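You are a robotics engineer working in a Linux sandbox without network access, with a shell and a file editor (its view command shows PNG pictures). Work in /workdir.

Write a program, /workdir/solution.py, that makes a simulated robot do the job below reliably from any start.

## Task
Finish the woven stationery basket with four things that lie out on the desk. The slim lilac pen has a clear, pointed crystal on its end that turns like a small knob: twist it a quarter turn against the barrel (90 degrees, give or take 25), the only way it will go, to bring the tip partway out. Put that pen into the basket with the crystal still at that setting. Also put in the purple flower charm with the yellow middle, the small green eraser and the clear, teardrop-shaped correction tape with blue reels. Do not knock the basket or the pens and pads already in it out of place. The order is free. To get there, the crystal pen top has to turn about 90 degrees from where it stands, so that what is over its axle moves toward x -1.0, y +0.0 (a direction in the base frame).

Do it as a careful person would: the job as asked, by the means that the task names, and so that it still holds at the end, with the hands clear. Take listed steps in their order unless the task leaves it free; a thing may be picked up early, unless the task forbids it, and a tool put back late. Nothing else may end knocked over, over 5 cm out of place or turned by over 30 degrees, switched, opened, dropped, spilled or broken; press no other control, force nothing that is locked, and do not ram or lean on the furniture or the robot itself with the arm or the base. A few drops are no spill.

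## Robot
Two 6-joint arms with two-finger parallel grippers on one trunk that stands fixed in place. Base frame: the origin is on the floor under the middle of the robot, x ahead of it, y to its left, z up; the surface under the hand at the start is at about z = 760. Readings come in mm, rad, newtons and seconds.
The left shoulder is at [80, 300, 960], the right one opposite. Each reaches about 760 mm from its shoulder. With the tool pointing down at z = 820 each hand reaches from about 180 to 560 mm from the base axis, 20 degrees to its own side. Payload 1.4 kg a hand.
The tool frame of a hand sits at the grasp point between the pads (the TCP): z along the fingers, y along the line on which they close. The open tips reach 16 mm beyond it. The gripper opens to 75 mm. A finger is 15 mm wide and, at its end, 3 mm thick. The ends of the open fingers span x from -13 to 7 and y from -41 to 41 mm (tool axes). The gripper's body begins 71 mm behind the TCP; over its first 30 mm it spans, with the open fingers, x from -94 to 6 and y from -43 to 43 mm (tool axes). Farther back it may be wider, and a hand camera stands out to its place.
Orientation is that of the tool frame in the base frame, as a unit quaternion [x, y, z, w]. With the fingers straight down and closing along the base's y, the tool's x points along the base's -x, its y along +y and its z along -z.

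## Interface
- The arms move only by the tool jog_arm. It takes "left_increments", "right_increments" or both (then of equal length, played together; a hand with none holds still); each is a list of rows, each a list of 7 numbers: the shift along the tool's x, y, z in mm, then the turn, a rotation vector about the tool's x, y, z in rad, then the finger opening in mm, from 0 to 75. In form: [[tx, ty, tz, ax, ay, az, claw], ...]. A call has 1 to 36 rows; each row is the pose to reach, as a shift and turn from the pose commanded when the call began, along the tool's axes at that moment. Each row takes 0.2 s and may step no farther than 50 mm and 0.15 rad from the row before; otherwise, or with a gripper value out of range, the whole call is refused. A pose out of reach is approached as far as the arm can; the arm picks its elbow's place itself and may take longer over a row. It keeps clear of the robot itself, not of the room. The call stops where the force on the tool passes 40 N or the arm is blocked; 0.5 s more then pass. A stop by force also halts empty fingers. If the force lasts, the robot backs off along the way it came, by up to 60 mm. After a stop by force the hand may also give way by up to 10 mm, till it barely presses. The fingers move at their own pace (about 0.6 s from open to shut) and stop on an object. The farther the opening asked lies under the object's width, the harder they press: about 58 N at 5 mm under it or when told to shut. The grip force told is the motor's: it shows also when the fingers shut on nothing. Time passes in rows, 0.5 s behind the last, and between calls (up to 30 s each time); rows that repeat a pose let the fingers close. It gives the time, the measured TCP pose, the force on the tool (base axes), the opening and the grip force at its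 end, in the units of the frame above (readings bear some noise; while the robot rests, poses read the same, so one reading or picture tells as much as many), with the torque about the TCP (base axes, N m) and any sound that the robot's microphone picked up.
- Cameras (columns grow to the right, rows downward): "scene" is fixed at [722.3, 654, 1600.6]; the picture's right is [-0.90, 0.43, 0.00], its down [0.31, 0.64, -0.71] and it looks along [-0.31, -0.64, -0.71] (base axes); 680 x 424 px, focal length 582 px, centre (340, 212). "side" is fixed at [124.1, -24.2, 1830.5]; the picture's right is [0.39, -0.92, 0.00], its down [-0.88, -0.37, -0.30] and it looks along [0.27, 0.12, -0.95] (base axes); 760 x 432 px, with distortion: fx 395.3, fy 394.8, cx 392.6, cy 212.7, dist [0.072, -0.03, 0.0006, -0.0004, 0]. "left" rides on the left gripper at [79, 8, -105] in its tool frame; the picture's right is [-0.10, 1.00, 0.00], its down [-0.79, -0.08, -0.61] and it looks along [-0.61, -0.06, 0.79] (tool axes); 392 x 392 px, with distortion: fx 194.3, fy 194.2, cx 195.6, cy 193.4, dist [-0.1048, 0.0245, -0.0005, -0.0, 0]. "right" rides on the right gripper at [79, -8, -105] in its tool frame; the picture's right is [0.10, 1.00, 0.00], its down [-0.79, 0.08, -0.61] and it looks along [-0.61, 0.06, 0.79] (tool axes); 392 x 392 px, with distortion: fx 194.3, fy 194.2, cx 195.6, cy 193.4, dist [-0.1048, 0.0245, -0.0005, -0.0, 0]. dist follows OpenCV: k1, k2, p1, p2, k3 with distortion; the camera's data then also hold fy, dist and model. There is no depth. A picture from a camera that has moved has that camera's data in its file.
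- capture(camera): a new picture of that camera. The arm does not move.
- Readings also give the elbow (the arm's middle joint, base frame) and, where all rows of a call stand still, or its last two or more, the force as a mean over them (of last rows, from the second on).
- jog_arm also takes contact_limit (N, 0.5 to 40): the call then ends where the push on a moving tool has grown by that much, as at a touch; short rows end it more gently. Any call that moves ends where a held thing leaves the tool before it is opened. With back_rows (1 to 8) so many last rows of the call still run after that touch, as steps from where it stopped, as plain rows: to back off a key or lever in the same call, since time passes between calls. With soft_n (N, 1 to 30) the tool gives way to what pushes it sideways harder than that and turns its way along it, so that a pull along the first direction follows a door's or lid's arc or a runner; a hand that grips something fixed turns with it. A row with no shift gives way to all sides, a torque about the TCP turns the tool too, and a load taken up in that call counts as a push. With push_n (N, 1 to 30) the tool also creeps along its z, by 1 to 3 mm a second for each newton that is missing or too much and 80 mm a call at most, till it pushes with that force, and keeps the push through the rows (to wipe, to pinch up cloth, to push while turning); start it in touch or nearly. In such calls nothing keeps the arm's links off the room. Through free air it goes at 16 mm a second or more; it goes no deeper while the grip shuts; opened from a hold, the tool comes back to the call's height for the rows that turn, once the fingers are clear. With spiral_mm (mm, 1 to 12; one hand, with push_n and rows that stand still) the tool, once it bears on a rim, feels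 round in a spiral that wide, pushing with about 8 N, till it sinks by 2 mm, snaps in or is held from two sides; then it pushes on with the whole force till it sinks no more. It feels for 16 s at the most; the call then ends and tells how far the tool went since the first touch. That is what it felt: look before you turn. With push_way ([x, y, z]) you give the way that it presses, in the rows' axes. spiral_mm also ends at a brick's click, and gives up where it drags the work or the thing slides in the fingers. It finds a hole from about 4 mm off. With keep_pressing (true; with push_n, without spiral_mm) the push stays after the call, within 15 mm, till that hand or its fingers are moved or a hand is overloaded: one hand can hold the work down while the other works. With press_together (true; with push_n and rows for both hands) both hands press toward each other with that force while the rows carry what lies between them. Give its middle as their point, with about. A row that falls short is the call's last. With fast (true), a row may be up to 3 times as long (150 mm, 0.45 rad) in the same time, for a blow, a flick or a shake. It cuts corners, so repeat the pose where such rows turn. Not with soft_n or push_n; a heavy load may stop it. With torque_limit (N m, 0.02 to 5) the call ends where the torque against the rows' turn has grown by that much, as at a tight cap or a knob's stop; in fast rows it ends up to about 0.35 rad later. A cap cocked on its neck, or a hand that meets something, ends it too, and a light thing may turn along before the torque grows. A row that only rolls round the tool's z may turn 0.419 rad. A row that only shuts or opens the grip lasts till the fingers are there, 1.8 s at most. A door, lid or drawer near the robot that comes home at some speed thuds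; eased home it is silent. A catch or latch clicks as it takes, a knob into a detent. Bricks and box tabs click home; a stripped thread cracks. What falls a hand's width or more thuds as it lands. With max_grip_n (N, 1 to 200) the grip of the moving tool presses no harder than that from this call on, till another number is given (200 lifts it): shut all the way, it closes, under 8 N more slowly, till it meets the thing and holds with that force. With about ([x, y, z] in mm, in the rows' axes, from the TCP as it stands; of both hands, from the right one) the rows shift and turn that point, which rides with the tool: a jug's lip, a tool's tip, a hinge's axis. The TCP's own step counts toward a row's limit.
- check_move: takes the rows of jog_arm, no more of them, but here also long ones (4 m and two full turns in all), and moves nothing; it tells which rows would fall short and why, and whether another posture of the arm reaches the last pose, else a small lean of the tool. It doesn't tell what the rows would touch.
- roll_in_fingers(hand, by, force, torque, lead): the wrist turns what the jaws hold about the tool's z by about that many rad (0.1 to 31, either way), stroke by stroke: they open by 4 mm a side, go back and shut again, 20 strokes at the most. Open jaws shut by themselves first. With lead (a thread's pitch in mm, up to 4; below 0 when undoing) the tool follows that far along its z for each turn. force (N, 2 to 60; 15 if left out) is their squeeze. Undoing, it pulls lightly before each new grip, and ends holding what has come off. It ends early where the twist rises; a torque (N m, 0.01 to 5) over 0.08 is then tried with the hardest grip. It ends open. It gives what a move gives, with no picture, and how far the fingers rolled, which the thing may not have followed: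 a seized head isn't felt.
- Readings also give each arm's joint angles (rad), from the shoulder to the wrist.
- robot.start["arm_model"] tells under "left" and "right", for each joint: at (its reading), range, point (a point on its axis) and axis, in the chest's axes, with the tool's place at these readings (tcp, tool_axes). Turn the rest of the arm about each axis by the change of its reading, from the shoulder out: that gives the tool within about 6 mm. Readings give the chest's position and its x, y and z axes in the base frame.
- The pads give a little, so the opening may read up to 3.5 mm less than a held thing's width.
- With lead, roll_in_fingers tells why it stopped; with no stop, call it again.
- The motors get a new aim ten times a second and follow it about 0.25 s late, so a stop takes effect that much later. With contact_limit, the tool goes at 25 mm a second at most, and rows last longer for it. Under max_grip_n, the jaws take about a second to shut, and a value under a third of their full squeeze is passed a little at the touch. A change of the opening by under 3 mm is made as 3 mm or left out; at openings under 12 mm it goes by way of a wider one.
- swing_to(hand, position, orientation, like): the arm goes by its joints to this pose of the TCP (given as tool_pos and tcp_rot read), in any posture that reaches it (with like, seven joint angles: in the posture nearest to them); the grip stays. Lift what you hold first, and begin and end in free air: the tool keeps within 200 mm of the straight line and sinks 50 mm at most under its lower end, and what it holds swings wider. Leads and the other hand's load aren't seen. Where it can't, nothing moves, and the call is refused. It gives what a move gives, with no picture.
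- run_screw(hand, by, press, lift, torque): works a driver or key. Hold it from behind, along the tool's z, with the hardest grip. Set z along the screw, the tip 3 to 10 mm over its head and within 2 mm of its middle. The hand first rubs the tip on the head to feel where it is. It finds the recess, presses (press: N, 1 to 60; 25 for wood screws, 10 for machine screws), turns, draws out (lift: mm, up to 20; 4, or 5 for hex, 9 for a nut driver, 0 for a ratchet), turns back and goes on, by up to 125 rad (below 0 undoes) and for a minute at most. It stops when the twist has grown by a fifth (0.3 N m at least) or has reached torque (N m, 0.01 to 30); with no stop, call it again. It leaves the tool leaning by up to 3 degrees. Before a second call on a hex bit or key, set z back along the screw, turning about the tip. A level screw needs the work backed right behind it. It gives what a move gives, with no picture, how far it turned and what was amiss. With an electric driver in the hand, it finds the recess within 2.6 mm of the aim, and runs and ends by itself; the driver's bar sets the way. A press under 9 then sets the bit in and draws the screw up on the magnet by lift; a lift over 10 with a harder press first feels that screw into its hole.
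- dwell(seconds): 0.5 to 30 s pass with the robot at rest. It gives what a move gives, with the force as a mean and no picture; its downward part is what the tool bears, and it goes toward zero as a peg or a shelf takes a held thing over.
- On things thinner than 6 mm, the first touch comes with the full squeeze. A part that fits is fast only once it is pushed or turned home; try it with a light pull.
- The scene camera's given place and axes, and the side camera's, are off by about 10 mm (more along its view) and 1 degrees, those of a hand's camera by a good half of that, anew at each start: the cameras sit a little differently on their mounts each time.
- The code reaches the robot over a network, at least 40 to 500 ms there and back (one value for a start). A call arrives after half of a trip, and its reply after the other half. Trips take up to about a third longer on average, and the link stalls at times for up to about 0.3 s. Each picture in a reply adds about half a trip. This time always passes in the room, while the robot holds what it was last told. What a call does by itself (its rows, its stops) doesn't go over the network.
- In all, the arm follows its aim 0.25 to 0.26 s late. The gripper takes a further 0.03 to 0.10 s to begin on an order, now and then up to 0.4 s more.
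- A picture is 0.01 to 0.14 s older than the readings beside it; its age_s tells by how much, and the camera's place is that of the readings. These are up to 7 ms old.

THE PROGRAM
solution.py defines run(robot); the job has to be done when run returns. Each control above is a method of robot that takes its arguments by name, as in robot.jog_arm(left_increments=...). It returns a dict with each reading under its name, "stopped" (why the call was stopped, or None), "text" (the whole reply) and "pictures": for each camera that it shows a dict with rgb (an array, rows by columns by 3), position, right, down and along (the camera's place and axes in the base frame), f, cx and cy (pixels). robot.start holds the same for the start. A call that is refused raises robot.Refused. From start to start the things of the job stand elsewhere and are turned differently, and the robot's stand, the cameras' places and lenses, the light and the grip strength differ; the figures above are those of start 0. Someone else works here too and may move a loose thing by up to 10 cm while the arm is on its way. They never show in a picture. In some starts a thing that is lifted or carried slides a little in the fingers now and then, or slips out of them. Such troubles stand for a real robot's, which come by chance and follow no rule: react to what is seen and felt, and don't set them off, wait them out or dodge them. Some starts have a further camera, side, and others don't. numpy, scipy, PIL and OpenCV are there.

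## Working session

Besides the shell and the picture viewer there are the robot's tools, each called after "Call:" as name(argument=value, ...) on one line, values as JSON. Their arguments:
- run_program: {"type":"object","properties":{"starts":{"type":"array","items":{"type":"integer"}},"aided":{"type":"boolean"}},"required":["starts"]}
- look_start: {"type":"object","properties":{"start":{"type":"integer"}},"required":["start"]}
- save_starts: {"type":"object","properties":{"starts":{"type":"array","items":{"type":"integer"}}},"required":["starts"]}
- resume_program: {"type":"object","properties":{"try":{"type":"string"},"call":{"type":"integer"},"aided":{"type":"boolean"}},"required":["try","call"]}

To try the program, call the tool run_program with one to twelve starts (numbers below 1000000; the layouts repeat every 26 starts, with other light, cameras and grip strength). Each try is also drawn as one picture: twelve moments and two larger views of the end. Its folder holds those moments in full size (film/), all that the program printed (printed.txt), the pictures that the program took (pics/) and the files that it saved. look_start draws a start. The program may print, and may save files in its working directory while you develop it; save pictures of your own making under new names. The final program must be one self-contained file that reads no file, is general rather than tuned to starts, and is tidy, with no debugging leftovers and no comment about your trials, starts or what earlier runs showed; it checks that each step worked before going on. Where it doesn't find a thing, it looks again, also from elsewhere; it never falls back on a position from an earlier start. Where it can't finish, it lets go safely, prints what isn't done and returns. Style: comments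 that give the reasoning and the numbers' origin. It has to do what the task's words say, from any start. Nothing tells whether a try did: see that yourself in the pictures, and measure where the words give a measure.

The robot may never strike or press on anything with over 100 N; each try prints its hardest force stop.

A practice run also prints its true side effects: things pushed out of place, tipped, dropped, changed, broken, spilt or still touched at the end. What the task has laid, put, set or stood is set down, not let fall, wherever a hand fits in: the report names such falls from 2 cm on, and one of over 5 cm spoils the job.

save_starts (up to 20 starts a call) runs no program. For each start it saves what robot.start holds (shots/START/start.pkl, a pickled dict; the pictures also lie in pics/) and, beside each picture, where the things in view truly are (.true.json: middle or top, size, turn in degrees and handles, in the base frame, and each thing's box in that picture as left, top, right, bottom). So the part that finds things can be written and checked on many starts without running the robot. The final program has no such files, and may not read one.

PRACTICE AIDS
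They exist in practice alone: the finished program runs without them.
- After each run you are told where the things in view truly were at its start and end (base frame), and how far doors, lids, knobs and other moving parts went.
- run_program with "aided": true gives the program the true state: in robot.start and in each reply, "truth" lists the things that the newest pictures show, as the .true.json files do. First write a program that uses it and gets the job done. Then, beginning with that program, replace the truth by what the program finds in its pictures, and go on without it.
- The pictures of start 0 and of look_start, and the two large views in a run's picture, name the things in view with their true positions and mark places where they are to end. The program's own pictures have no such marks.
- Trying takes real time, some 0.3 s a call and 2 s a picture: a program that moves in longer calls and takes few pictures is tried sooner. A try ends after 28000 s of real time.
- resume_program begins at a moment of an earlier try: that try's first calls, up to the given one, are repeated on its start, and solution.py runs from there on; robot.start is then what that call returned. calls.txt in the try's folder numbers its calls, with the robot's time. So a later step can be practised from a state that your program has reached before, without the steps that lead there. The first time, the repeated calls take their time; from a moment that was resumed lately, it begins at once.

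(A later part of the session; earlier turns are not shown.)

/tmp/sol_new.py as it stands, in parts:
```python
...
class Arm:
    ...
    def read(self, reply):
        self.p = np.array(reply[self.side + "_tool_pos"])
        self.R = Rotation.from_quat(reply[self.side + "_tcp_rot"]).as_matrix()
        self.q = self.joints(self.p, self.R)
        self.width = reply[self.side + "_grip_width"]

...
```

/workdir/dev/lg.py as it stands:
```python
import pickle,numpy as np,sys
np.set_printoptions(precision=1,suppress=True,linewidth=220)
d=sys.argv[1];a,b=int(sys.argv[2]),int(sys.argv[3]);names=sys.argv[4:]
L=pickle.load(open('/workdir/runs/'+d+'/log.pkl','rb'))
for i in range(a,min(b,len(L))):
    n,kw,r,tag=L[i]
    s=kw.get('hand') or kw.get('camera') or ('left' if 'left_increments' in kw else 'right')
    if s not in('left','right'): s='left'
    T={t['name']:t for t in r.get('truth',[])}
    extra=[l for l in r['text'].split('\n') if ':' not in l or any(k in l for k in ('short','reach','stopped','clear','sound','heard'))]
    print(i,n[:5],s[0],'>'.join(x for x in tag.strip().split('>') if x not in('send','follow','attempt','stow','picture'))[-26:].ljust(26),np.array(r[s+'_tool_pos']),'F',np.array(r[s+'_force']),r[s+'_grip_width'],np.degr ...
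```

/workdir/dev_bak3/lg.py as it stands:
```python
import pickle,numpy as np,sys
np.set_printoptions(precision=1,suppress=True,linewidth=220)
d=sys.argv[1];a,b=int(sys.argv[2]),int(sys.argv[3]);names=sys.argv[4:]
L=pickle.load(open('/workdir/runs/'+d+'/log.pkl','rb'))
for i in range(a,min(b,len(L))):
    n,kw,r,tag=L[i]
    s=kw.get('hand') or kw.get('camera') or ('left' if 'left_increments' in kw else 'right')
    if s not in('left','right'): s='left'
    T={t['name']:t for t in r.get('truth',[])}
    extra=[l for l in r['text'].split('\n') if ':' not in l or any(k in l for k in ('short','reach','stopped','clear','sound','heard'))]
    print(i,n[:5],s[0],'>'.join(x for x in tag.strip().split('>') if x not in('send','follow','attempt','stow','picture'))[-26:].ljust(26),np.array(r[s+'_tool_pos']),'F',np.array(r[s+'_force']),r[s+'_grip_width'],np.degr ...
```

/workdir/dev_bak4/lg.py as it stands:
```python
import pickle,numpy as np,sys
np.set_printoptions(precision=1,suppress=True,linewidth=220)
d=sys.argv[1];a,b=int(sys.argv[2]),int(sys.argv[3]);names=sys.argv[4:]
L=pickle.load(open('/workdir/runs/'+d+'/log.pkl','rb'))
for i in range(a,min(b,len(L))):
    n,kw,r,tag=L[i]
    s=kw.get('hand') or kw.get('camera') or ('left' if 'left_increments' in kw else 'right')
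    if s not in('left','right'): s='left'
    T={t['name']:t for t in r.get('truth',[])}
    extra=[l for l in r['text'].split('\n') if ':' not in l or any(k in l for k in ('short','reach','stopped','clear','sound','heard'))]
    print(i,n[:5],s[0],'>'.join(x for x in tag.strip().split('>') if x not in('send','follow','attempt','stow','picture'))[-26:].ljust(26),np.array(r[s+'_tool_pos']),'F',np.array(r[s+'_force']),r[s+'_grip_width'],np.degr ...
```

```bash
cd /workdir; python dev/lg.py 023_start44 215 300 "lilac" | cut -c1-200
```

```text
215 jog_a r search>park>travel         [ 336.4 -399.9  937.8] F [ 3.7 -1.2  1.5] 41.6 [-20  15  97  68  90   0] [[330.0, -23.0, 764.0]]
216 jog_a l pick>grip>stay             [332.8 397.6 938.6] F [ 1.5  0.5 -0.4] 74.7 [-20  14  98  68  90   0] [[330.0, -23.0, 764.0]]
217 swing l pick>aim_at>travel>sync    [333.2 397.5 938.4] F [0.9 0.6 0. ] 74.7 [-20  14  98  68  90   0] [[330.0, -23.0, 764.0]]
218 jog_a l pick>aim_at>travel         [323.6 -38.4 864.9] F [-2.9  4.4 -0.4] 74.7 [ 55  47  64  68  90 -32] [[330.0, -23.0, 764.0]]
219 captu l pick>aim_at>look_near>look [323.6 -38.4 864.9] F [-2.9  4.4 -0.4] 74.7 [ 55  47  64  68  90 -32] [[330.0, -23.0, 764.0]]
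220 jog_a l pick>aim_at>slide          [332.8 -61.2 800.9] F [-3.5  5.2  0.6] 74.7 [ 56  58  60  63  90 -36] [[330.0, -23.0, 764.0]]
221 jog_a l pick>aim_at>settle         [333.8 -66.2 800.3] F [-1.3  3.4  1.3] 74.7 [ 56  58  60  62  90 -36] [[330.0, -23.0, 764.0]]
222 jog_a l pick>aim_at>settle         [333.2 -65.2 798.8] F [-0.4  2.3  1.6] 74.7 [ 56  58  59  62  90 -37] [[330.0, -23.0, 764.0]]
223 captu l pick>aim_at>look_near>look [333.2 -65.2 798.8] F [-0.4  2.3  1.6] 74.7 [ 56  58  59  62  90 -37] [[330.0, -23.0, 764.0]]
224 jog_a l pick>aim_at>slide          [330.  -67.9 798.8] F [0.3 0.9 0.4] 74.7 [ 57  58  59  62  90 -37] [[330.0, -23.0, 764.0]]
225 jog_a l pick>aim_at>settle         [328.9 -65.9 796.6] F [-3.7  6.   1.1] 74.7 [ 57  59  59  63  90 -36] [[330.0, -23.0, 764.0]]
226 jog_a l pick>aim_at>settle         [328.5 -66.7 796.7] F [-2.4  5.4  1.4] 74.7 [ 57  59  59  63  90 -36] [[330.0, -23.0, 764.0]]
227 captu l pick>aim_at>look_near>look [328.5 -66.7 796.7] F [-2.4  5.4  1.4] 74.7 [ 57  59  59  63  90 -36] [[330.0, -23.0, 764.0]]
228 jog_a l pick>slide                 [324.7 -51.3 789.1] F [ 1.1 -3.5 -0.6] 74.7 [ 56  56  66  59  90 -37] [[330.0, -23.0, 764.0]]
229 jog_a l pick>settle                [329.5 -50.9 795.4] F [ 3.4 -5.  -1. ] 74.7 [ 56  56  65  60  90 -37] [[330.0, -23.0, 764.0]]
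230 jog_a l pick>settle                [329.9 -50.9 796.3] F [ 1.8 -3.6 -0.7] 74.7 [ 56  55  65  60  90 -37] [[330.0, -23.0, 764.0]]
231 jog_a l pick>settle                [330.2 -50.7 798.7] F [ 0.4 -2.5 -1. ] 74.7 [ 56  54  67  59  90 -37] [[330.0, -23.0, 764.0]]
232 jog_a l pick>grip>stay             [330.9 -49.9 799.6] F [ 2.1 -3.3 -1.3] 33.8 [ 56  54  66  59  90 -37] [[330.0, -23.0, 764.0]]
233 jog_a l pick>touch_down>stay       [334.1 -54.1 782.1] F [-0.1  0.9  4.5] 33.7 [ 56  56  68  54  90 -37] [[330.0, -23.0, 764.0]]
234 jog_a l pick>touch_down>stay       [334.1 -54.1 782. ] F [-0.5  0.   4. ] 33.7 [ 56  56  68  54  90 -37] [[330.0, -23.0, 764.0]]
235 jog_a l pick>grip>stay             [339.2 -56.5 781.9] F [0.  0.4 3.7] 6.2 [ 56  56  68  53  91 -37] [[340.0, -24.0, 764.0]]
236 jog_a l pick>rise                  [338.2 -52.5 829.8] F [-0.5  1.4 -3. ] 0.0 [ 56  53  62  64  91 -37] [[304.0, -7.0, 765.0]] stopped in row 6 (left hand): the held thing left the tool; the comma
237 swing r recover>sync               [ 335.8 -399.6  937.6] F [ 0.1  0.9 -0.9] 41.6 [-20  15  97  68  90   0] [[288.0, 3.0, 764.0]]
238 swing r recover>park>travel>sync   [ 335.8 -399.6  937.6] F [0.1 0.  0.4] 41.6 [-20  15  97  68  90   0] [[288.0, 3.0, 764.0]]
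239 jog_a r recover>park>travel        [ 335.3 -400.   937.7] F [ 3.4 -1.1  0.1] 41.6 [-20  15  97  68  90   0] [[288.0, 3.0, 764.0]]
240 swing l recover>sync               [337.9 -52.8 829.4] F [-0.5  1.1 -0.5] 0.0 [ 56  53  62  64  91 -37] [[288.0, 3.0, 764.0]]
241 jog_a l recover>release>grip>stay  [338.  -52.8 829.4] F [-0.5  1.6 -0.7] 20.0 [ 56  53  62  64  91 -37] [[288.0, 3.0, 764.0]]
242 jog_a l recover>back_off           [335.6 -50.4 891.6] F [-1.   2.9 -2.6] 20.0 [ 56  52  50  78  91 -37] [[288.0, 3.0, 764.0]]
243 swing l recover>park>travel>sync   [336.  -50.4 891.2] F [-0.1  2.3  0.4] 20.0 [ 56  52  50  78  91 -37] [[288.0, 3.0, 764.0]]
244 jog_a l recover>park>travel        [332.7 398.8 938.5] F [ 0.  -0.5 -0.1] 20.0 [-20  14  98  68  90   0] [[288.0, 3.0, 764.0]]
245 swing r search>sweep>travel>sync   [ 335.4 -399.8  937.5] F [-0.1  0.8  0. ] 41.6 [-20  15  97  68  90   0] [[288.0, 3.0, 764.0]]
246 jog_a r search>sweep>travel        [ 354.7 -442.7  941.2] F [-2.7  2.4 -1.2] 41.6 [-26  17  93  64  90   0] [[288.0, 3.0, 764.0]]
247 captu r search>sweep>look          [ 354.7 -442.7  941.2] F [-2.7  2.4 -1.2] 41.6 [-26  17  93  64  90   0] [[288.0, 3.0, 764.0]]
248 swing r search>sweep>travel>sync   [ 354.8 -442.4  941.3] F [-0.8 -0.2  0.3] 41.6 [-26  17  93  64  90   0] [[288.0, 3.0, 764.0]]
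249 jog_a r search>sweep>travel        [ 388.8 -307.9  940.4] F [-6.4 -0.5 -2.2] 41.6 [-1 17 93 64 90  0] [[288.0, 3.0, 764.0]]
250 captu r search>sweep>look          [ 388.8 -307.9  940.4] F [-6.4 -0.5 -2.2] 41.6 [-1 17 93 64 90  0] [[288.0, 3.0, 764.0]]
251 swing r search>sweep>travel>sync   [ 388.8 -307.6  940.5] F [-1.3  0.3 -0.2] 41.6 [-1 17 93 64 90  0] [[288.0, 3.0, 764.0]]
252 jog_a r search>sweep>travel        [ 363.1 -168.9  940.9] F [-1.9 -1.4 -1.4] 41.6 [23 18 92 64 90  0] [[288.0, 3.0, 764.0]]
253 captu r search>sweep>look          [ 363.1 -168.9  940.9] F [-1.9 -1.4 -1.4] 41.6 [23 18 92 64 90  0] [[288.0, 3.0, 764.0]]
254 swing r search>park>travel>sync    [ 363.3 -169.   941. ] F [-0.7 -0.1  0.3] 41.6 [23 18 92 64 90  0] [[288.0, 3.0, 764.0]]
255 jog_a r search>park>travel         [ 333.1 -400.   937.3] F [ 3.  -0.2  0.2] 41.6 [-20  14  98  68  90   0] [[288.0, 3.0, 764.0]]
256 jog_a l pick>grip>stay             [332.6 398.9 938.6] F [2.2 0.4 0.5] 74.7 [-20  14  98  68  90   0] [[288.0, 3.0, 764.0]]
257 swing l pick>aim_at>travel>sync    [332.6 398.6 938.4] F [ 0.2 -0.8 -0.1] 74.7 [-20  14  98  68  90   0] [[288.0, 3.0, 764.0]]
258 jog_a l pick>aim_at>travel         [270.1 -10.5 864.7] F [-0.1  2.5  0.4] 74.7 [ 62  30  92  57  90 -61] [[288.0, 3.0, 764.0]]
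259 captu l pick>aim_at>look_near>look [270.1 -10.5 864.7] F [-0.1  2.5  0.4] 74.7 [ 62  30  92  57  90 -61] [[288.0, 3.0, 764.0]]
260 jog_a l pick>aim_at>slide          [275.8 -32.1 801. ] F [-0.6  3.4  1.3] 74.7 [ 63  40  93  47  90 -66] [[288.0, 3.0, 764.0]]
261 jog_a l pick>aim_at>settle         [275.  -34.8 797.9] F [-2.   4.4  0.4] 74.7 [ 63  41  92  47  90 -66] [[288.0, 3.0, 764.0]]
262 captu l pick>aim_at>look_near>look [275.  -34.8 797.9] F [-2.   4.4  0.4] 74.7 [ 63  41  92  47  90 -66] [[288.0, 3.0, 764.0]]
263 jog_a l pick>aim_at>slide          [270.5 -37.5 794.1] F [ 3.3 -3.8 -1. ] 74.7 [56 47 82 51 90 18] [[288.0, 3.0, 764.0]]
264 jog_a l pick>aim_at>slide          [266.4 -35.9 791.8] F [ 0.5 -1.6 -1.5] 74.7 [ 52  37 101  44  90 102] [[288.0, 3.0, 764.0]]
265 jog_a l pick>aim_at>settle         [268.9 -37.  796.8] F [ 2.7 -4.4 -1.3] 74.7 [ 52  36 101  43  90 103] [[288.0, 3.0, 764.0]]
266 jog_a l pick>aim_at>settle         [269.3 -37.3 797.9] F [ 1.7 -2.8 -1.9] 74.7 [ 52  35 101  43  90 103] [[288.0, 3.0, 764.0]]
267 jog_a l pick>aim_at>settle         [269.7 -36.  798.2] F [ 2.2 -3.3 -1.4] 74.7 [ 52  35 102  43  90 103] [[288.0, 3.0, 764.0]]
268 captu l pick>aim_at>look_near>look [269.7 -36.  798.2] F [ 2.2 -3.3 -1.4] 74.7 [ 52  35 102  43  90 103] [[288.0, 3.0, 764.0]]
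269 jog_a l pick>aim_at>slide          [274.8 -29.7 803.8] F [-3.6  6.1  0.1] 74.7 [55 44 84 51 90 16] [[288.0, 3.0, 764.0]]
270 jog_a l pick>aim_at>slide          [274.5 -25.6 797.8] F [ 1.6 -1.2 -1. ] 74.7 [ 63  40  94  47  90 -65] [[288.0, 3.0, 764.0]]
271 jog_a l pick>aim_at>settle         [272.6 -27.5 798.1] F [ 2.4 -3.4 -0.6] 74.7 [ 63  39  94  46  90 -65] [[288.0, 3.0, 764.0]]
272 jog_a l pick>aim_at>settle         [271.3 -29.9 797.7] F [ 2.1 -3.3 -1.6] 74.7 [ 63  39  94  46  90 -65] [[288.0, 3.0, 764.0]]
273 captu l pick>aim_at>look_near>look [271.3 -29.9 797.7] F [ 2.1 -3.3 -1.6] 74.7 [ 63  39  94  46  90 -65] [[288.0, 3.0, 764.0]]
274 jog_a l pick>aim_at>slide          [269.7 -37.5 803.4] F [-0.1 -0.1  1.1] 74.7 [56 44 84 51 90 18] [[288.0, 3.0, 764.0]]
275 jog_a l pick>aim_at>slide          [267.5 -39.4 798. ] F [ 3.6 -3.5 -1.1] 74.7 [ 52  36 101  43  90 102] [[288.0, 3.0, 764.0]]
276 jog_a l pick>aim_at>settle         [267.3 -36.9 797.8] F [ 1.1 -3.4 -1.2] 74.7 [ 52  35 102  43  90 103] [[288.0, 3.0, 764.0]]
277 jog_a l pick>aim_at>settle         [267.6 -35.4 797.5] F [-1.5  1.5 -1.3] 74.7 [ 52  35 102  43  90 103] [[288.0, 3.0, 764.0]]
278 jog_a l pick>aim_at>settle         [268.8 -36.6 798.3] F [-0.6 -0.2 -1.8] 74.7 [ 52  35 102  43  90 103] [[288.0, 3.0, 764.0]]
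279 captu l pick>aim_at>look_near>look [268.8 -36.6 798.3] F [-0.6 -0.2 -1.8] 74.7 [ 52  35 102  43  90 103] [[288.0, 3.0, 764.0]]
280 jog_a l pick>aim_at>look_near      [256.8 -20.7 798.8] F [ 1.1 -1.4 -0.4] 74.7 [ 52  35 102  43  90  76] [[288.0, 3.0, 764.0]]
281 captu l pick>aim_at>look_near>look [256.8 -20.7 798.8] F [ 1.1 -1.4 -0.4] 74.7 [ 52  35 102  43  90  76] [[288.0, 3.0, 764.0]]
282 jog_a l pick>aim_at>slide          [269.8 -25.  804.1] F [ 1.4 -0.1  0.1] 74.7 [57 42 87 49 90  2] [[288.0, 3.0, 764.0]]
283 jog_a l pick>aim_at>slide          [276.8 -26.9 797.9] F [ 2.3 -3.3 -1.1] 74.7 [ 62  40  94  46  90 -65] [[288.0, 3.0, 764.0]]
284 jog_a l pick>aim_at>settle         [276.3 -26.4 798.3] F [ 2.5 -3.5 -1.2] 74.7 [ 62  39  94  46  90 -66] [[288.0, 3.0, 764.0]]
285 captu l pick>aim_at>look_near>look [276.3 -26.4 798.3] F [ 2.5 -3.5 -1.2] 74.7 [ 62  39  94  46  90 -66] [[288.0, 3.0, 764.0]]
286 jog_a l pick>aim_at>slide          [272.4 -33.1 803.8] F [-0.3 -0.1  1.1] 74.7 [56 44 85 50 90 18] [[288.0, 3.0, 764.0]]
287 jog_a l pick>aim_at>slide          [269.3 -34.6 798.4] F [ 3.3 -3.7 -1. ] 74.7 [ 52  35 102  43  90 102] [[288.0, 3.0, 764.0]]
288 captu l pick>aim_at>look_near>look [269.3 -34.6 798.4] F [ 3.3 -3.7 -1. ] 74.7 [ 52  35 102  43  90 102] [[288.0, 3.0, 764.0]]
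289 jog_a l pick>aim_at>look_near      [255.8 -16.6 798.4] F [ 1.1 -0.8 -1. ] 74.7 [ 52  35 102  43  90  74] [[288.0, 3.0, 764.0]]
290 captu l pick>aim_at>look_near>look [255.8 -16.6 798.4] F [ 1.1 -0.8 -1. ] 74.7 [ 52  35 102  43  90  74] [[288.0, 3.0, 764.0]]
291 jog_a l pick>aim_at>slide          [267.5 -23.1 805.7] F [-3.6  6.2  1.5] 74.7 [57 42 88 49 90  1] [[288.0, 3.0, 764.0]]
292 jog_a l pick>aim_at>slide          [274.  -26.4 798.5] F [ 1.7 -1.8  0. ] 74.7 [ 63  39  94  46  90 -66] [[288.0, 3.0, 764.0]]
293 jog_a l pick>aim_at>settle         [273.2 -26.3 798.7] F [-0.1  1.6 -0.9] 74.7 [ 63  39  94  46  90 -66] [[288.0, 3.0, 764.0]]
294 jog_a l pick>aim_at>settle         [272.6 -27.7 799.2] F [-0.6  2.3 -0.4] 74.7 [ 63  39  94  46  90 -66] [[288.0, 3.0, 764.0]]
295 captu l pick>aim_at>look_near>look [272.6 -27.7 799.2] F [-0.6  2.3 -0.4] 74.7 [ 63  39  94  46  90 -66] [[288.0, 3.0, 764.0]]
296 swing l recover>sync               [272.7 -27.3 799.3] F [ 0.  -0.9  0. ] 74.7 [ 63  39  94  46  90 -66] [[288.0, 3.0, 764.0]]
297 jog_a l recover>release>grip>stay  [272.8 -27.2 799.2] F [-0.5  0.6  0.2] 74.7 [ 63  39  94  46  90 -66] [[288.0, 3.0, 764.0]]
298 jog_a l recover>back_off           [272.5 -25.2 862.4] F [ 0.7  0.7 -1.7] 74.7 [ 63  34  88  59  90 -66] [[288.0, 3.0, 764.0]]
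299 swing l recover>park>travel>sync   [272.9 -25.1 861.9] F [-0.3  0.5  0.7] 74.7 [ 63  34  88  59  90 -66] [[288.0, 3.0, 764.0]]
```

View /workdir/runs/023_start44/film.png

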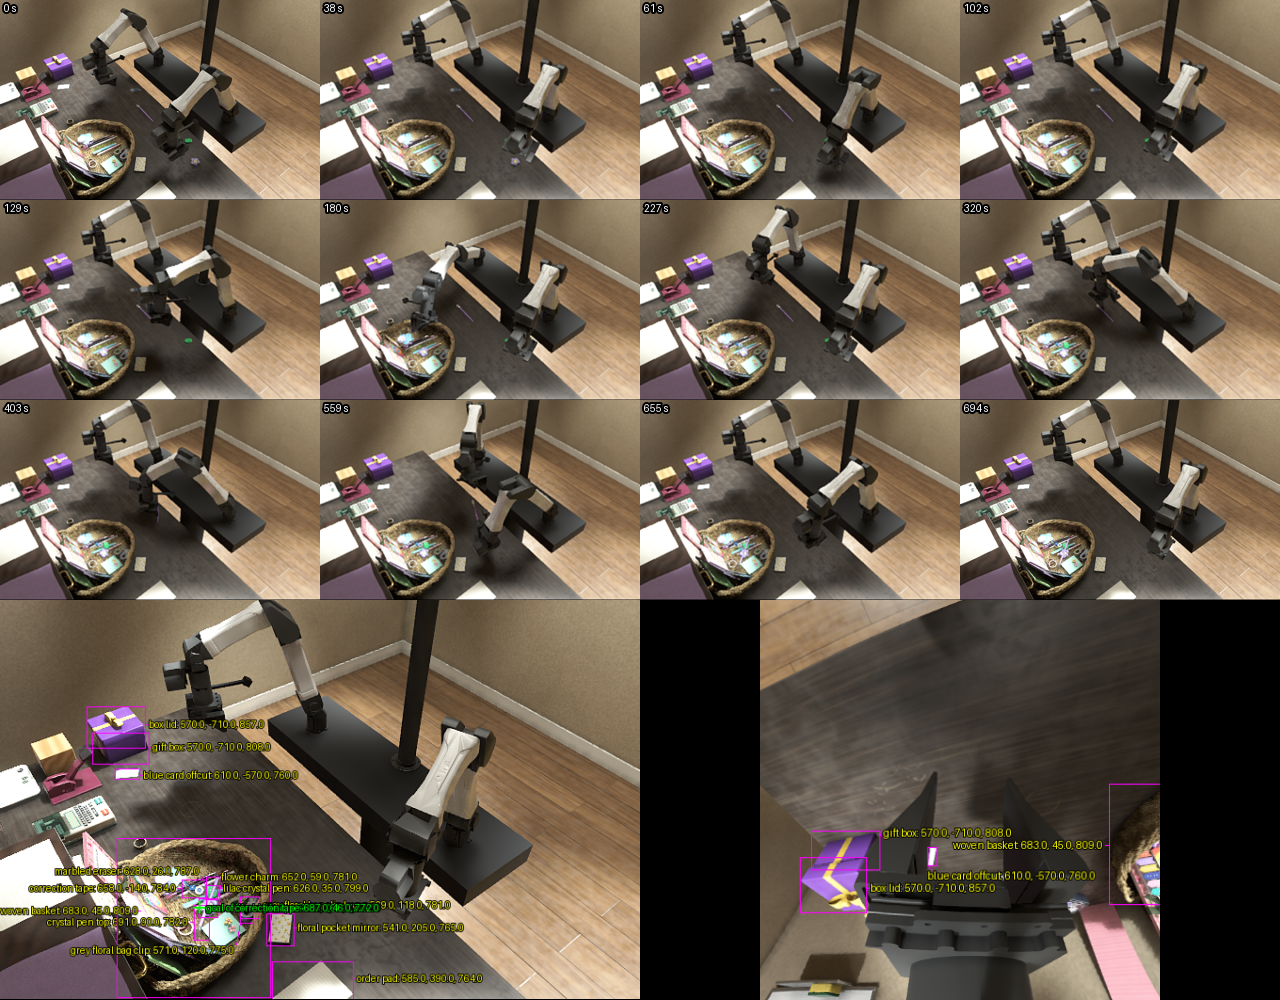

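```bash
cd /workdir; for f in runs/02[0-3]_*/printed.txt; do python - "$f" <<'E'
import sys,ast
f=sys.argv[1]
L=open(f).read().split('\n')
m=[l for l in L if l.startswith('MOVED')]
tr=[l[9:60] for l in L if l.startswith('Trouble')]
if m:
    v=ast.literal_eval(m[0][6:])
    print(f.split('/')[1], sorted(v,key=lambda t:-t[1])[:2], 'turn',sorted(v,key=lambda t:-abs(t[2]))[:1], len(tr), set(tr))
E
done; grep -l "woven basket', " runs/*/printed.txt
```

```text
020_start13 [('teal highlighter', 6, 2), ('teal highlighter cap', 5, 2)] turn [('teal highlighter', 6, 2)] 0 set()
020_start14 [('teal highlighter cap', 21, 10), ('teal highlighter', 18, 10)] turn [('teal highlighter', 18, 10)] 1 {'stopped in row 5 (right hand): the held thing left '}
020_start15 [('floral pen button', 6, 0), ('floral washi tape', 6, -1)] turn [('magenta washi tape', 5, -8)] 1 {'the fingers did not close properly on the tape.'}
020_start19 [('teal highlighter', 8, 1), ('teal highlighter cap', 8, 1)] turn [('teal highlighter', 8, 1)] 1 {'stopped in row 5 (left hand): the held thing left t'}
020_start20 [('teal highlighter cap', 28, 12), ('floral pen button', 27, 0)] turn [('teal highlighter', 17, 12)] 0 set()
020_start22 [('long marker cap', 12, 5), ('white pencil', 9, 5)] turn [('grey floral bag clip', 5, 8)] 5 {'stopped in row 6 (right hand): the held thing left ', 'the crystal cannot be made out.', 'the tape does not get down into the basket.', 'stopped in row 11 (right hand): the held thing left'}
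020_start23 [('teal highlighter', 12, 3), ('floral washi tape', 11, 3)] turn [('magenta washi tape', 6, 5)] 0 set()
021_start22 [('teal highlighter cap', 20, 5), ('teal highlighter', 16, 5)] turn [('teal highlighter', 16, 5)] 0 set()
021_start30 [('floral click pen', 7, 2), ('giant paper clip', 7, 5)] turn [('giant paper clip', 7, 5)] 0 set()
021_start38 [('teal highlighter cap', 10, 7), ('floral pen button', 6, 0)] turn [('teal highlighter', 5, 7)] 0 set()
021_start48 [('teal highlighter cap', 11, 7), ('floral pen button', 9, 0)] turn [('floral washi tape', 8, -9)] 0 set()
022_start29 [('teal highlighter', 5, 1), ('teal highlighter cap', 5, 1)] turn [('teal highlighter', 5, 1)] 0 set()
022_start42 [('floral click pen', 3, 1), ('teal highlighter cap', 3, 2)] turn [('teal highlighter cap', 3, 2)] 6 {'stopped in row 6 (right hand): the held thing left ', 'the crystal cannot be made out.'}
022_start56 [('white pencil', 7, -1), ('clear pencil cap', 7, -1)] turn [('teal highlighter', 3, 4)] 1 {'stopped in row 6 (right hand): the held thing left '}
022_start74 [('teal highlighter cap', 24, 6), ('teal highlighter', 21, 6)] turn [('floral click pen', 11, -177)] 2 {'the crystal cannot be made out.'}
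023_start26 [('giant paper clip', 15, 0), ('floral pen button', 10, 0)] turn [('teal highlighter', 6, 2)] 0 set()
023_start35 [('long marker cap', 6, 2), ('white pencil', 5, 2)] turn [('long marker cap', 6, 2)] 0 set()
023_start36 [('teal highlighter cap', 18, 7), ('floral pen button', 18, 0)] turn [('giant paper clip', 16, 10)] 0 set()
023_start37 [('teal highlighter cap', 29, 9), ('teal highlighter', 23, 9)] turn [('teal highlighter', 23, 9)] 0 set()
023_start42 [('teal highlighter', 4, 2), ('teal highlighter cap', 4, 2)] turn [('teal highlighter', 4, 2)] 1 {'stopped in row 12 (right hand): the held thing left'}
023_start44 [('teal highlighter', 7, 2), ('teal highlighter cap', 6, 2)] turn [('teal highlighter', 7, 2)] 2 {'the hand does not come to rest over the pen.', 'stopped in row 6 (left hand): the held thing left t'}
runs/015_start1/printed.txt
runs/017_start21/printed.txt
```

```bash
cd /workdir; cat dev/t32.py; python dev/t32.py '02[0-3]*' 2>&1 | cut -c1-200 | head -100; grep MOVED runs/015_start1/printed.txt runs/017_start21/printed.txt | cut -c1-300
```

```text
import pickle,glob,numpy as np,os,sys,re
np.set_printoptions(precision=0,suppress=True,linewidth=220)
pat=sys.argv[1] if len(sys.argv)>1 else '01[3-6]'
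TN={'pen': 'lilac crystal pen', 'tape': 'correction tape supply reel', 'eraser': 'marbled eraser', 'charm': 'flower charm'}
for d in sorted(glob.glob(f'runs/{pat}_*')):
    if not os.path.exists(d+'/log.pkl'): continue
    L=pickle.load(open(d+'/log.pkl','rb'));T={};Ts=[]
    for l in L:
        T=dict(T);T.update({t['name']:t for t in l[2].get('truth',[])});Ts.append(T)
    b=np.array(Ts[0]['woven basket']['centre'])
    names=re.findall(r'PLACED (\w+) (\w+)',open(d+'/printed.txt').read())
    rel=[i for i,l in enumerate(L) if 'place>release' in l[3]]
    for i,(nm,side) in zip(rel,names):
        j=i
        while 'look' not in L[j][3]: j-=1
        k=i+1
        A=Ts[j];B=Ts[min(i+3,len(L)-1)];M=Ts[i-1]
        mv=[]
        for n,t in A.items():
            if any(x in n for x in('crystal','correction','charm','marbled','lever',' cap','cover','button')): continue
            dd=np.linalg.norm(np.array(B[n]['centre'])-t['centre']);a=(B[n].get('yaw',0)-t.get('yaw',0)+180)%360-180
            dm=np.linalg.norm(np.array(M[n]['centre'])-t['centre'])
            if dd>6 or abs(a)>6: mv.append('%s %d(%d)/%d'%(n[:14],dd,dm,a))
        print(os.path.basename(d)[:11].ljust(11),nm.ljust(6),side[0],np.array(M[TN[nm]]['centre'])-b*(1,1,0),mv)
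T=Ts[-1]
for n,t in T.items():
    c=np.array(t['centre'])-b*(1,1,0)
    if np.hypot(*c[:2])<170 and 'size' in t: print(n,c,t['size'],t.get('yaw'),t.get('foot_top_z'))
020_start13 charm  r [-25.  26. 787.] []
020_start13 tape   r [-19.   2. 791.] []
020_start13 eraser l [-43.  18. 793.] []
020_start13 pen    r [ 15.  -7. 792.] []
020_start14 charm  l [-31. -33. 798.] []
020_start14 tape   r [-35.  15. 794.] []
020_start14 eraser l [-47.  -6. 793.] ['teal highlight 8(8)/3']
020_start14 pen    r [ 21.   4. 790.] ['floral click p 7(1)/3', 'teal highlight 7(7)/2']
020_start15 charm  l [-45. -29. 801.] []
020_start15 tape   r [-10.  27. 798.] []
020_start15 eraser l [-29.   3. 792.] ['floral click p 7(7)/0']
020_start15 pen    r [ 19.  -5. 783.] ['magenta washi  5(5)/-8']
020_start19 charm  l [-44. -11. 798.] []
020_start19 tape   r [-61. -41. 797.] []
020_start19 eraser l [-36.   8. 798.] []
020_start19 pen    r [ 10. -14. 788.] []
020_start20 charm  l [-38. -38. 800.] ['teal highlight 7(0)/2']
020_start20 tape   r [-48. -41. 790.] ['floral click p 9(9)/4', 'giant paper cl 7(7)/3', 'teal highlight 10(10)/4']
020_start20 eraser l [  6.   3. 796.] []
020_start20 pen    r [ 16. -12. 784.] ['teal highlight 8(9)/6']
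020_start22 charm  l [-52. -17. 805.] []
020_start22 tape   r [-40.  26. 791.] []
020_start22 eraser l [-53. -45. 786.] []
020_start22 pen    l [ -8. -17. 804.] []
020_start23 charm  r [-49.   8. 798.] []
020_start23 tape   r [-46.  20. 792.] []
020_start23 eraser l [-63. -14. 794.] ['teal highlight 11(11)/2']
020_start23 pen    r [ 27.  35. 788.] ['floral washi t 10(7)/3', 'magenta washi  6(5)/5']
021_start22 charm  l [-45. -36. 800.] ['teal highlight 8(1)/2']
021_start22 tape   r [  7.  45. 805.] []
021_start22 eraser l [-39. -31. 793.] []
021_start22 pen    r [ 14.  30. 801.] []
021_start30 charm  l [-32. -33. 806.] []
021_start30 tape   r [ -4.  47. 796.] ['teal highlight 6(0)/2']
021_start30 eraser l [-49.   2. 792.] ['floral click p 8(7)/0']
021_start30 pen    r [  5.  19. 797.] ['teal highlight 8(7)/1', 'giant paper cl 8(7)/2']
021_start38 charm  l [-35. -28. 806.] ['teal highlight 6(1)/2']
021_start38 tape   r [ 28. -58. 798.] []
021_start38 eraser l [-47.  -4. 794.] []
021_start38 pen    r [  6.  20. 799.] []
021_start48 charm  l [-35. -35. 801.] ['teal highlight 11(1)/5', 'floral click p 6(0)/2']
021_start48 tape   r [ 10.  44. 806.] []
021_start48 eraser l [-28.  18. 789.] []
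021_start48 pen    r [ 13.  31. 796.] ['floral washi t 8(7)/-7']
022_start29 charm  r [-23.  18. 793.] []
022_start29 tape   r [-46.  18. 799.] []
022_start29 eraser l [-73. -23. 796.] []
022_start29 pen    r [-24.   1. 800.] ['floral click p 6(5)/0']
022_start42 charm  l [-41. -38. 803.] []
022_start42 tape   r [-25.  11. 797.] ['teal highlight 6(6)/0']
022_start42 eraser l [-41. -19. 798.] []
022_start42 pen    r [-80. -35. 801.] []
022_start56 charm  l [-22. -32. 805.] ['teal highlight 7(0)/2']
022_start56 tape   r [ 28. -57. 793.] ['white pencil 6(0)/-1']
022_start56 eraser l [-24. -12. 796.] ['teal highlight 9(10)/0']
022_start56 pen    r [-70. -31. 805.] []
022_start74 charm  l [-34. -34. 802.] ['teal highlight 10(1)/2', 'floral click p 7(0)/1']
022_start74 tape   r [ 10.  43. 806.] []
022_start74 eraser l [-37. -14. 797.] ['teal highlight 10(2)/4', 'floral click p 5(0)/-178']
022_start74 pen    r [-82. -38. 799.] []
023_start26 charm  l [-50. -21. 798.] []
023_start26 tape   r [ 30. -33. 800.] []
023_start26 eraser l [ -7.   9. 786.] ['floral click p 9(9)/-1']
023_start26 pen    l [-77. -52. 789.] ['giant paper cl 13(13)/1']
023_start35 charm  l [-38. -33. 798.] []
023_start35 tape   r [-32.  -2. 804.] []
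023_start35 eraser l [-51. -24. 793.] []
023_start35 pen    l [-71. -70. 785.] []
023_start36 charm  l [-41. -33. 805.] []
023_start36 tape   r [-18. -32. 804.] ['floral click p 7(6)/3', 'teal highlight 12(11)/3', 'giant paper cl 16(15)/10']
023_start36 eraser l [-37. -19. 795.] []
023_start36 pen    l [-53. -33. 786.] ['teal highlight 7(0)/0']
023_start37 charm  l [-33. -44. 793.] ['teal highlight 7(1)/2']
023_start37 tape   r [ -9. -50. 801.] []
023_start37 eraser l [-18. -30. 790.] ['teal highlight 10(3)/1']
023_start37 pen    l [-58. -38. 785.] []
023_start42 charm  l [-41. -38. 802.] []
023_start42 tape   r [-25.  14. 798.] []
023_start42 eraser l [-42. -12. 798.] []
023_start42 pen    l [ 16. -15. 801.] []
023_start44 charm  l [-36.  -1. 795.] []
023_start44 tape   r [-37. -47. 797.] []
023_start44 eraser l [-60. -19. 792.] []
023_start44 pen    l [-58. -16. 797.] []
lilac crystal pen [-57. -10. 799.] [7.0, 7.0, 81.0] -92.0 [787.0, 812.0]
woven basket [  0.   0. 809.] [411.0, 393.0, 98.0] -90.0 [760.0, 858.0]
flower charm [-31.  14. 781.] [48.0, 45.0, 12.0] 5.0 [767.0, 795.0]
marbled eraser [-55. -19. 787.] [27.0, 39.0, 10.0] -12.0 [780.0, 795.0]
correction tape [-25. -59. 784.] [31.0, 68.0, 12.0] -145.0 [768.0, 800.0]
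grey floral bag clip [-112.   75.  775.] [34.0, 75.0, 11.0] -55.0 [769.0, 780.0]
pink flower magnet [-45. 103. 783.] [20.0, 20.0, 10.0] -90.0 [778.0, 788.0]
lemon print bag clip [-103.   38.  775.] [34.0, 75.0, 11.0] -69.0 [769.0, 780.0]
long marker cap [-112.  -64.  775.] [12.0, 12.0, 29.0] 84.0 [769.0, 781.0]
flower sticky note pad [   1. -133.  772.] [74.0, 72.0, 6.0] -90.0 [769.0, 775.0]
yellow flower magnet [-47.  79. 783.] [20.0, 20.0, 10.0] -90.0 [778.0, 788.0]
teal highlighter [-49. -20. 776.] [13.0, 13.0, 113.0] 84.0 [769.0, 782.0]
floral click pen [-68.  -1. 774.] [12.0, 10.0, 135.0] 85.0 [769.0, 779.0]
white pencil [-59. -59. 774.] [9.0, 9.0, 159.0] 84.0 [769.0, 778.0]
black twin marker [-47. -71. 775.] [11.0, 11.0, 158.0] 84.0 [770.0, 781.0]
beaded pen [-23. -85. 775.] [10.0, 10.0, 150.0] 85.0 [769.0, 780.0]
runs/015_start1/printed.txt:MOVED [('woven basket', 6, 1), ('long marker cap', 5, 1), ('white pencil', 5, 1), ('black twin marker', 5, 1), ('beaded pen', 5, 1), ('flower sticky note pad', 4, 1), ('teal highlighter', 7, 2), ('grey floral bag clip lever', 9, 0), ('grey floral bag clip', 9, 0), ('pink 
```

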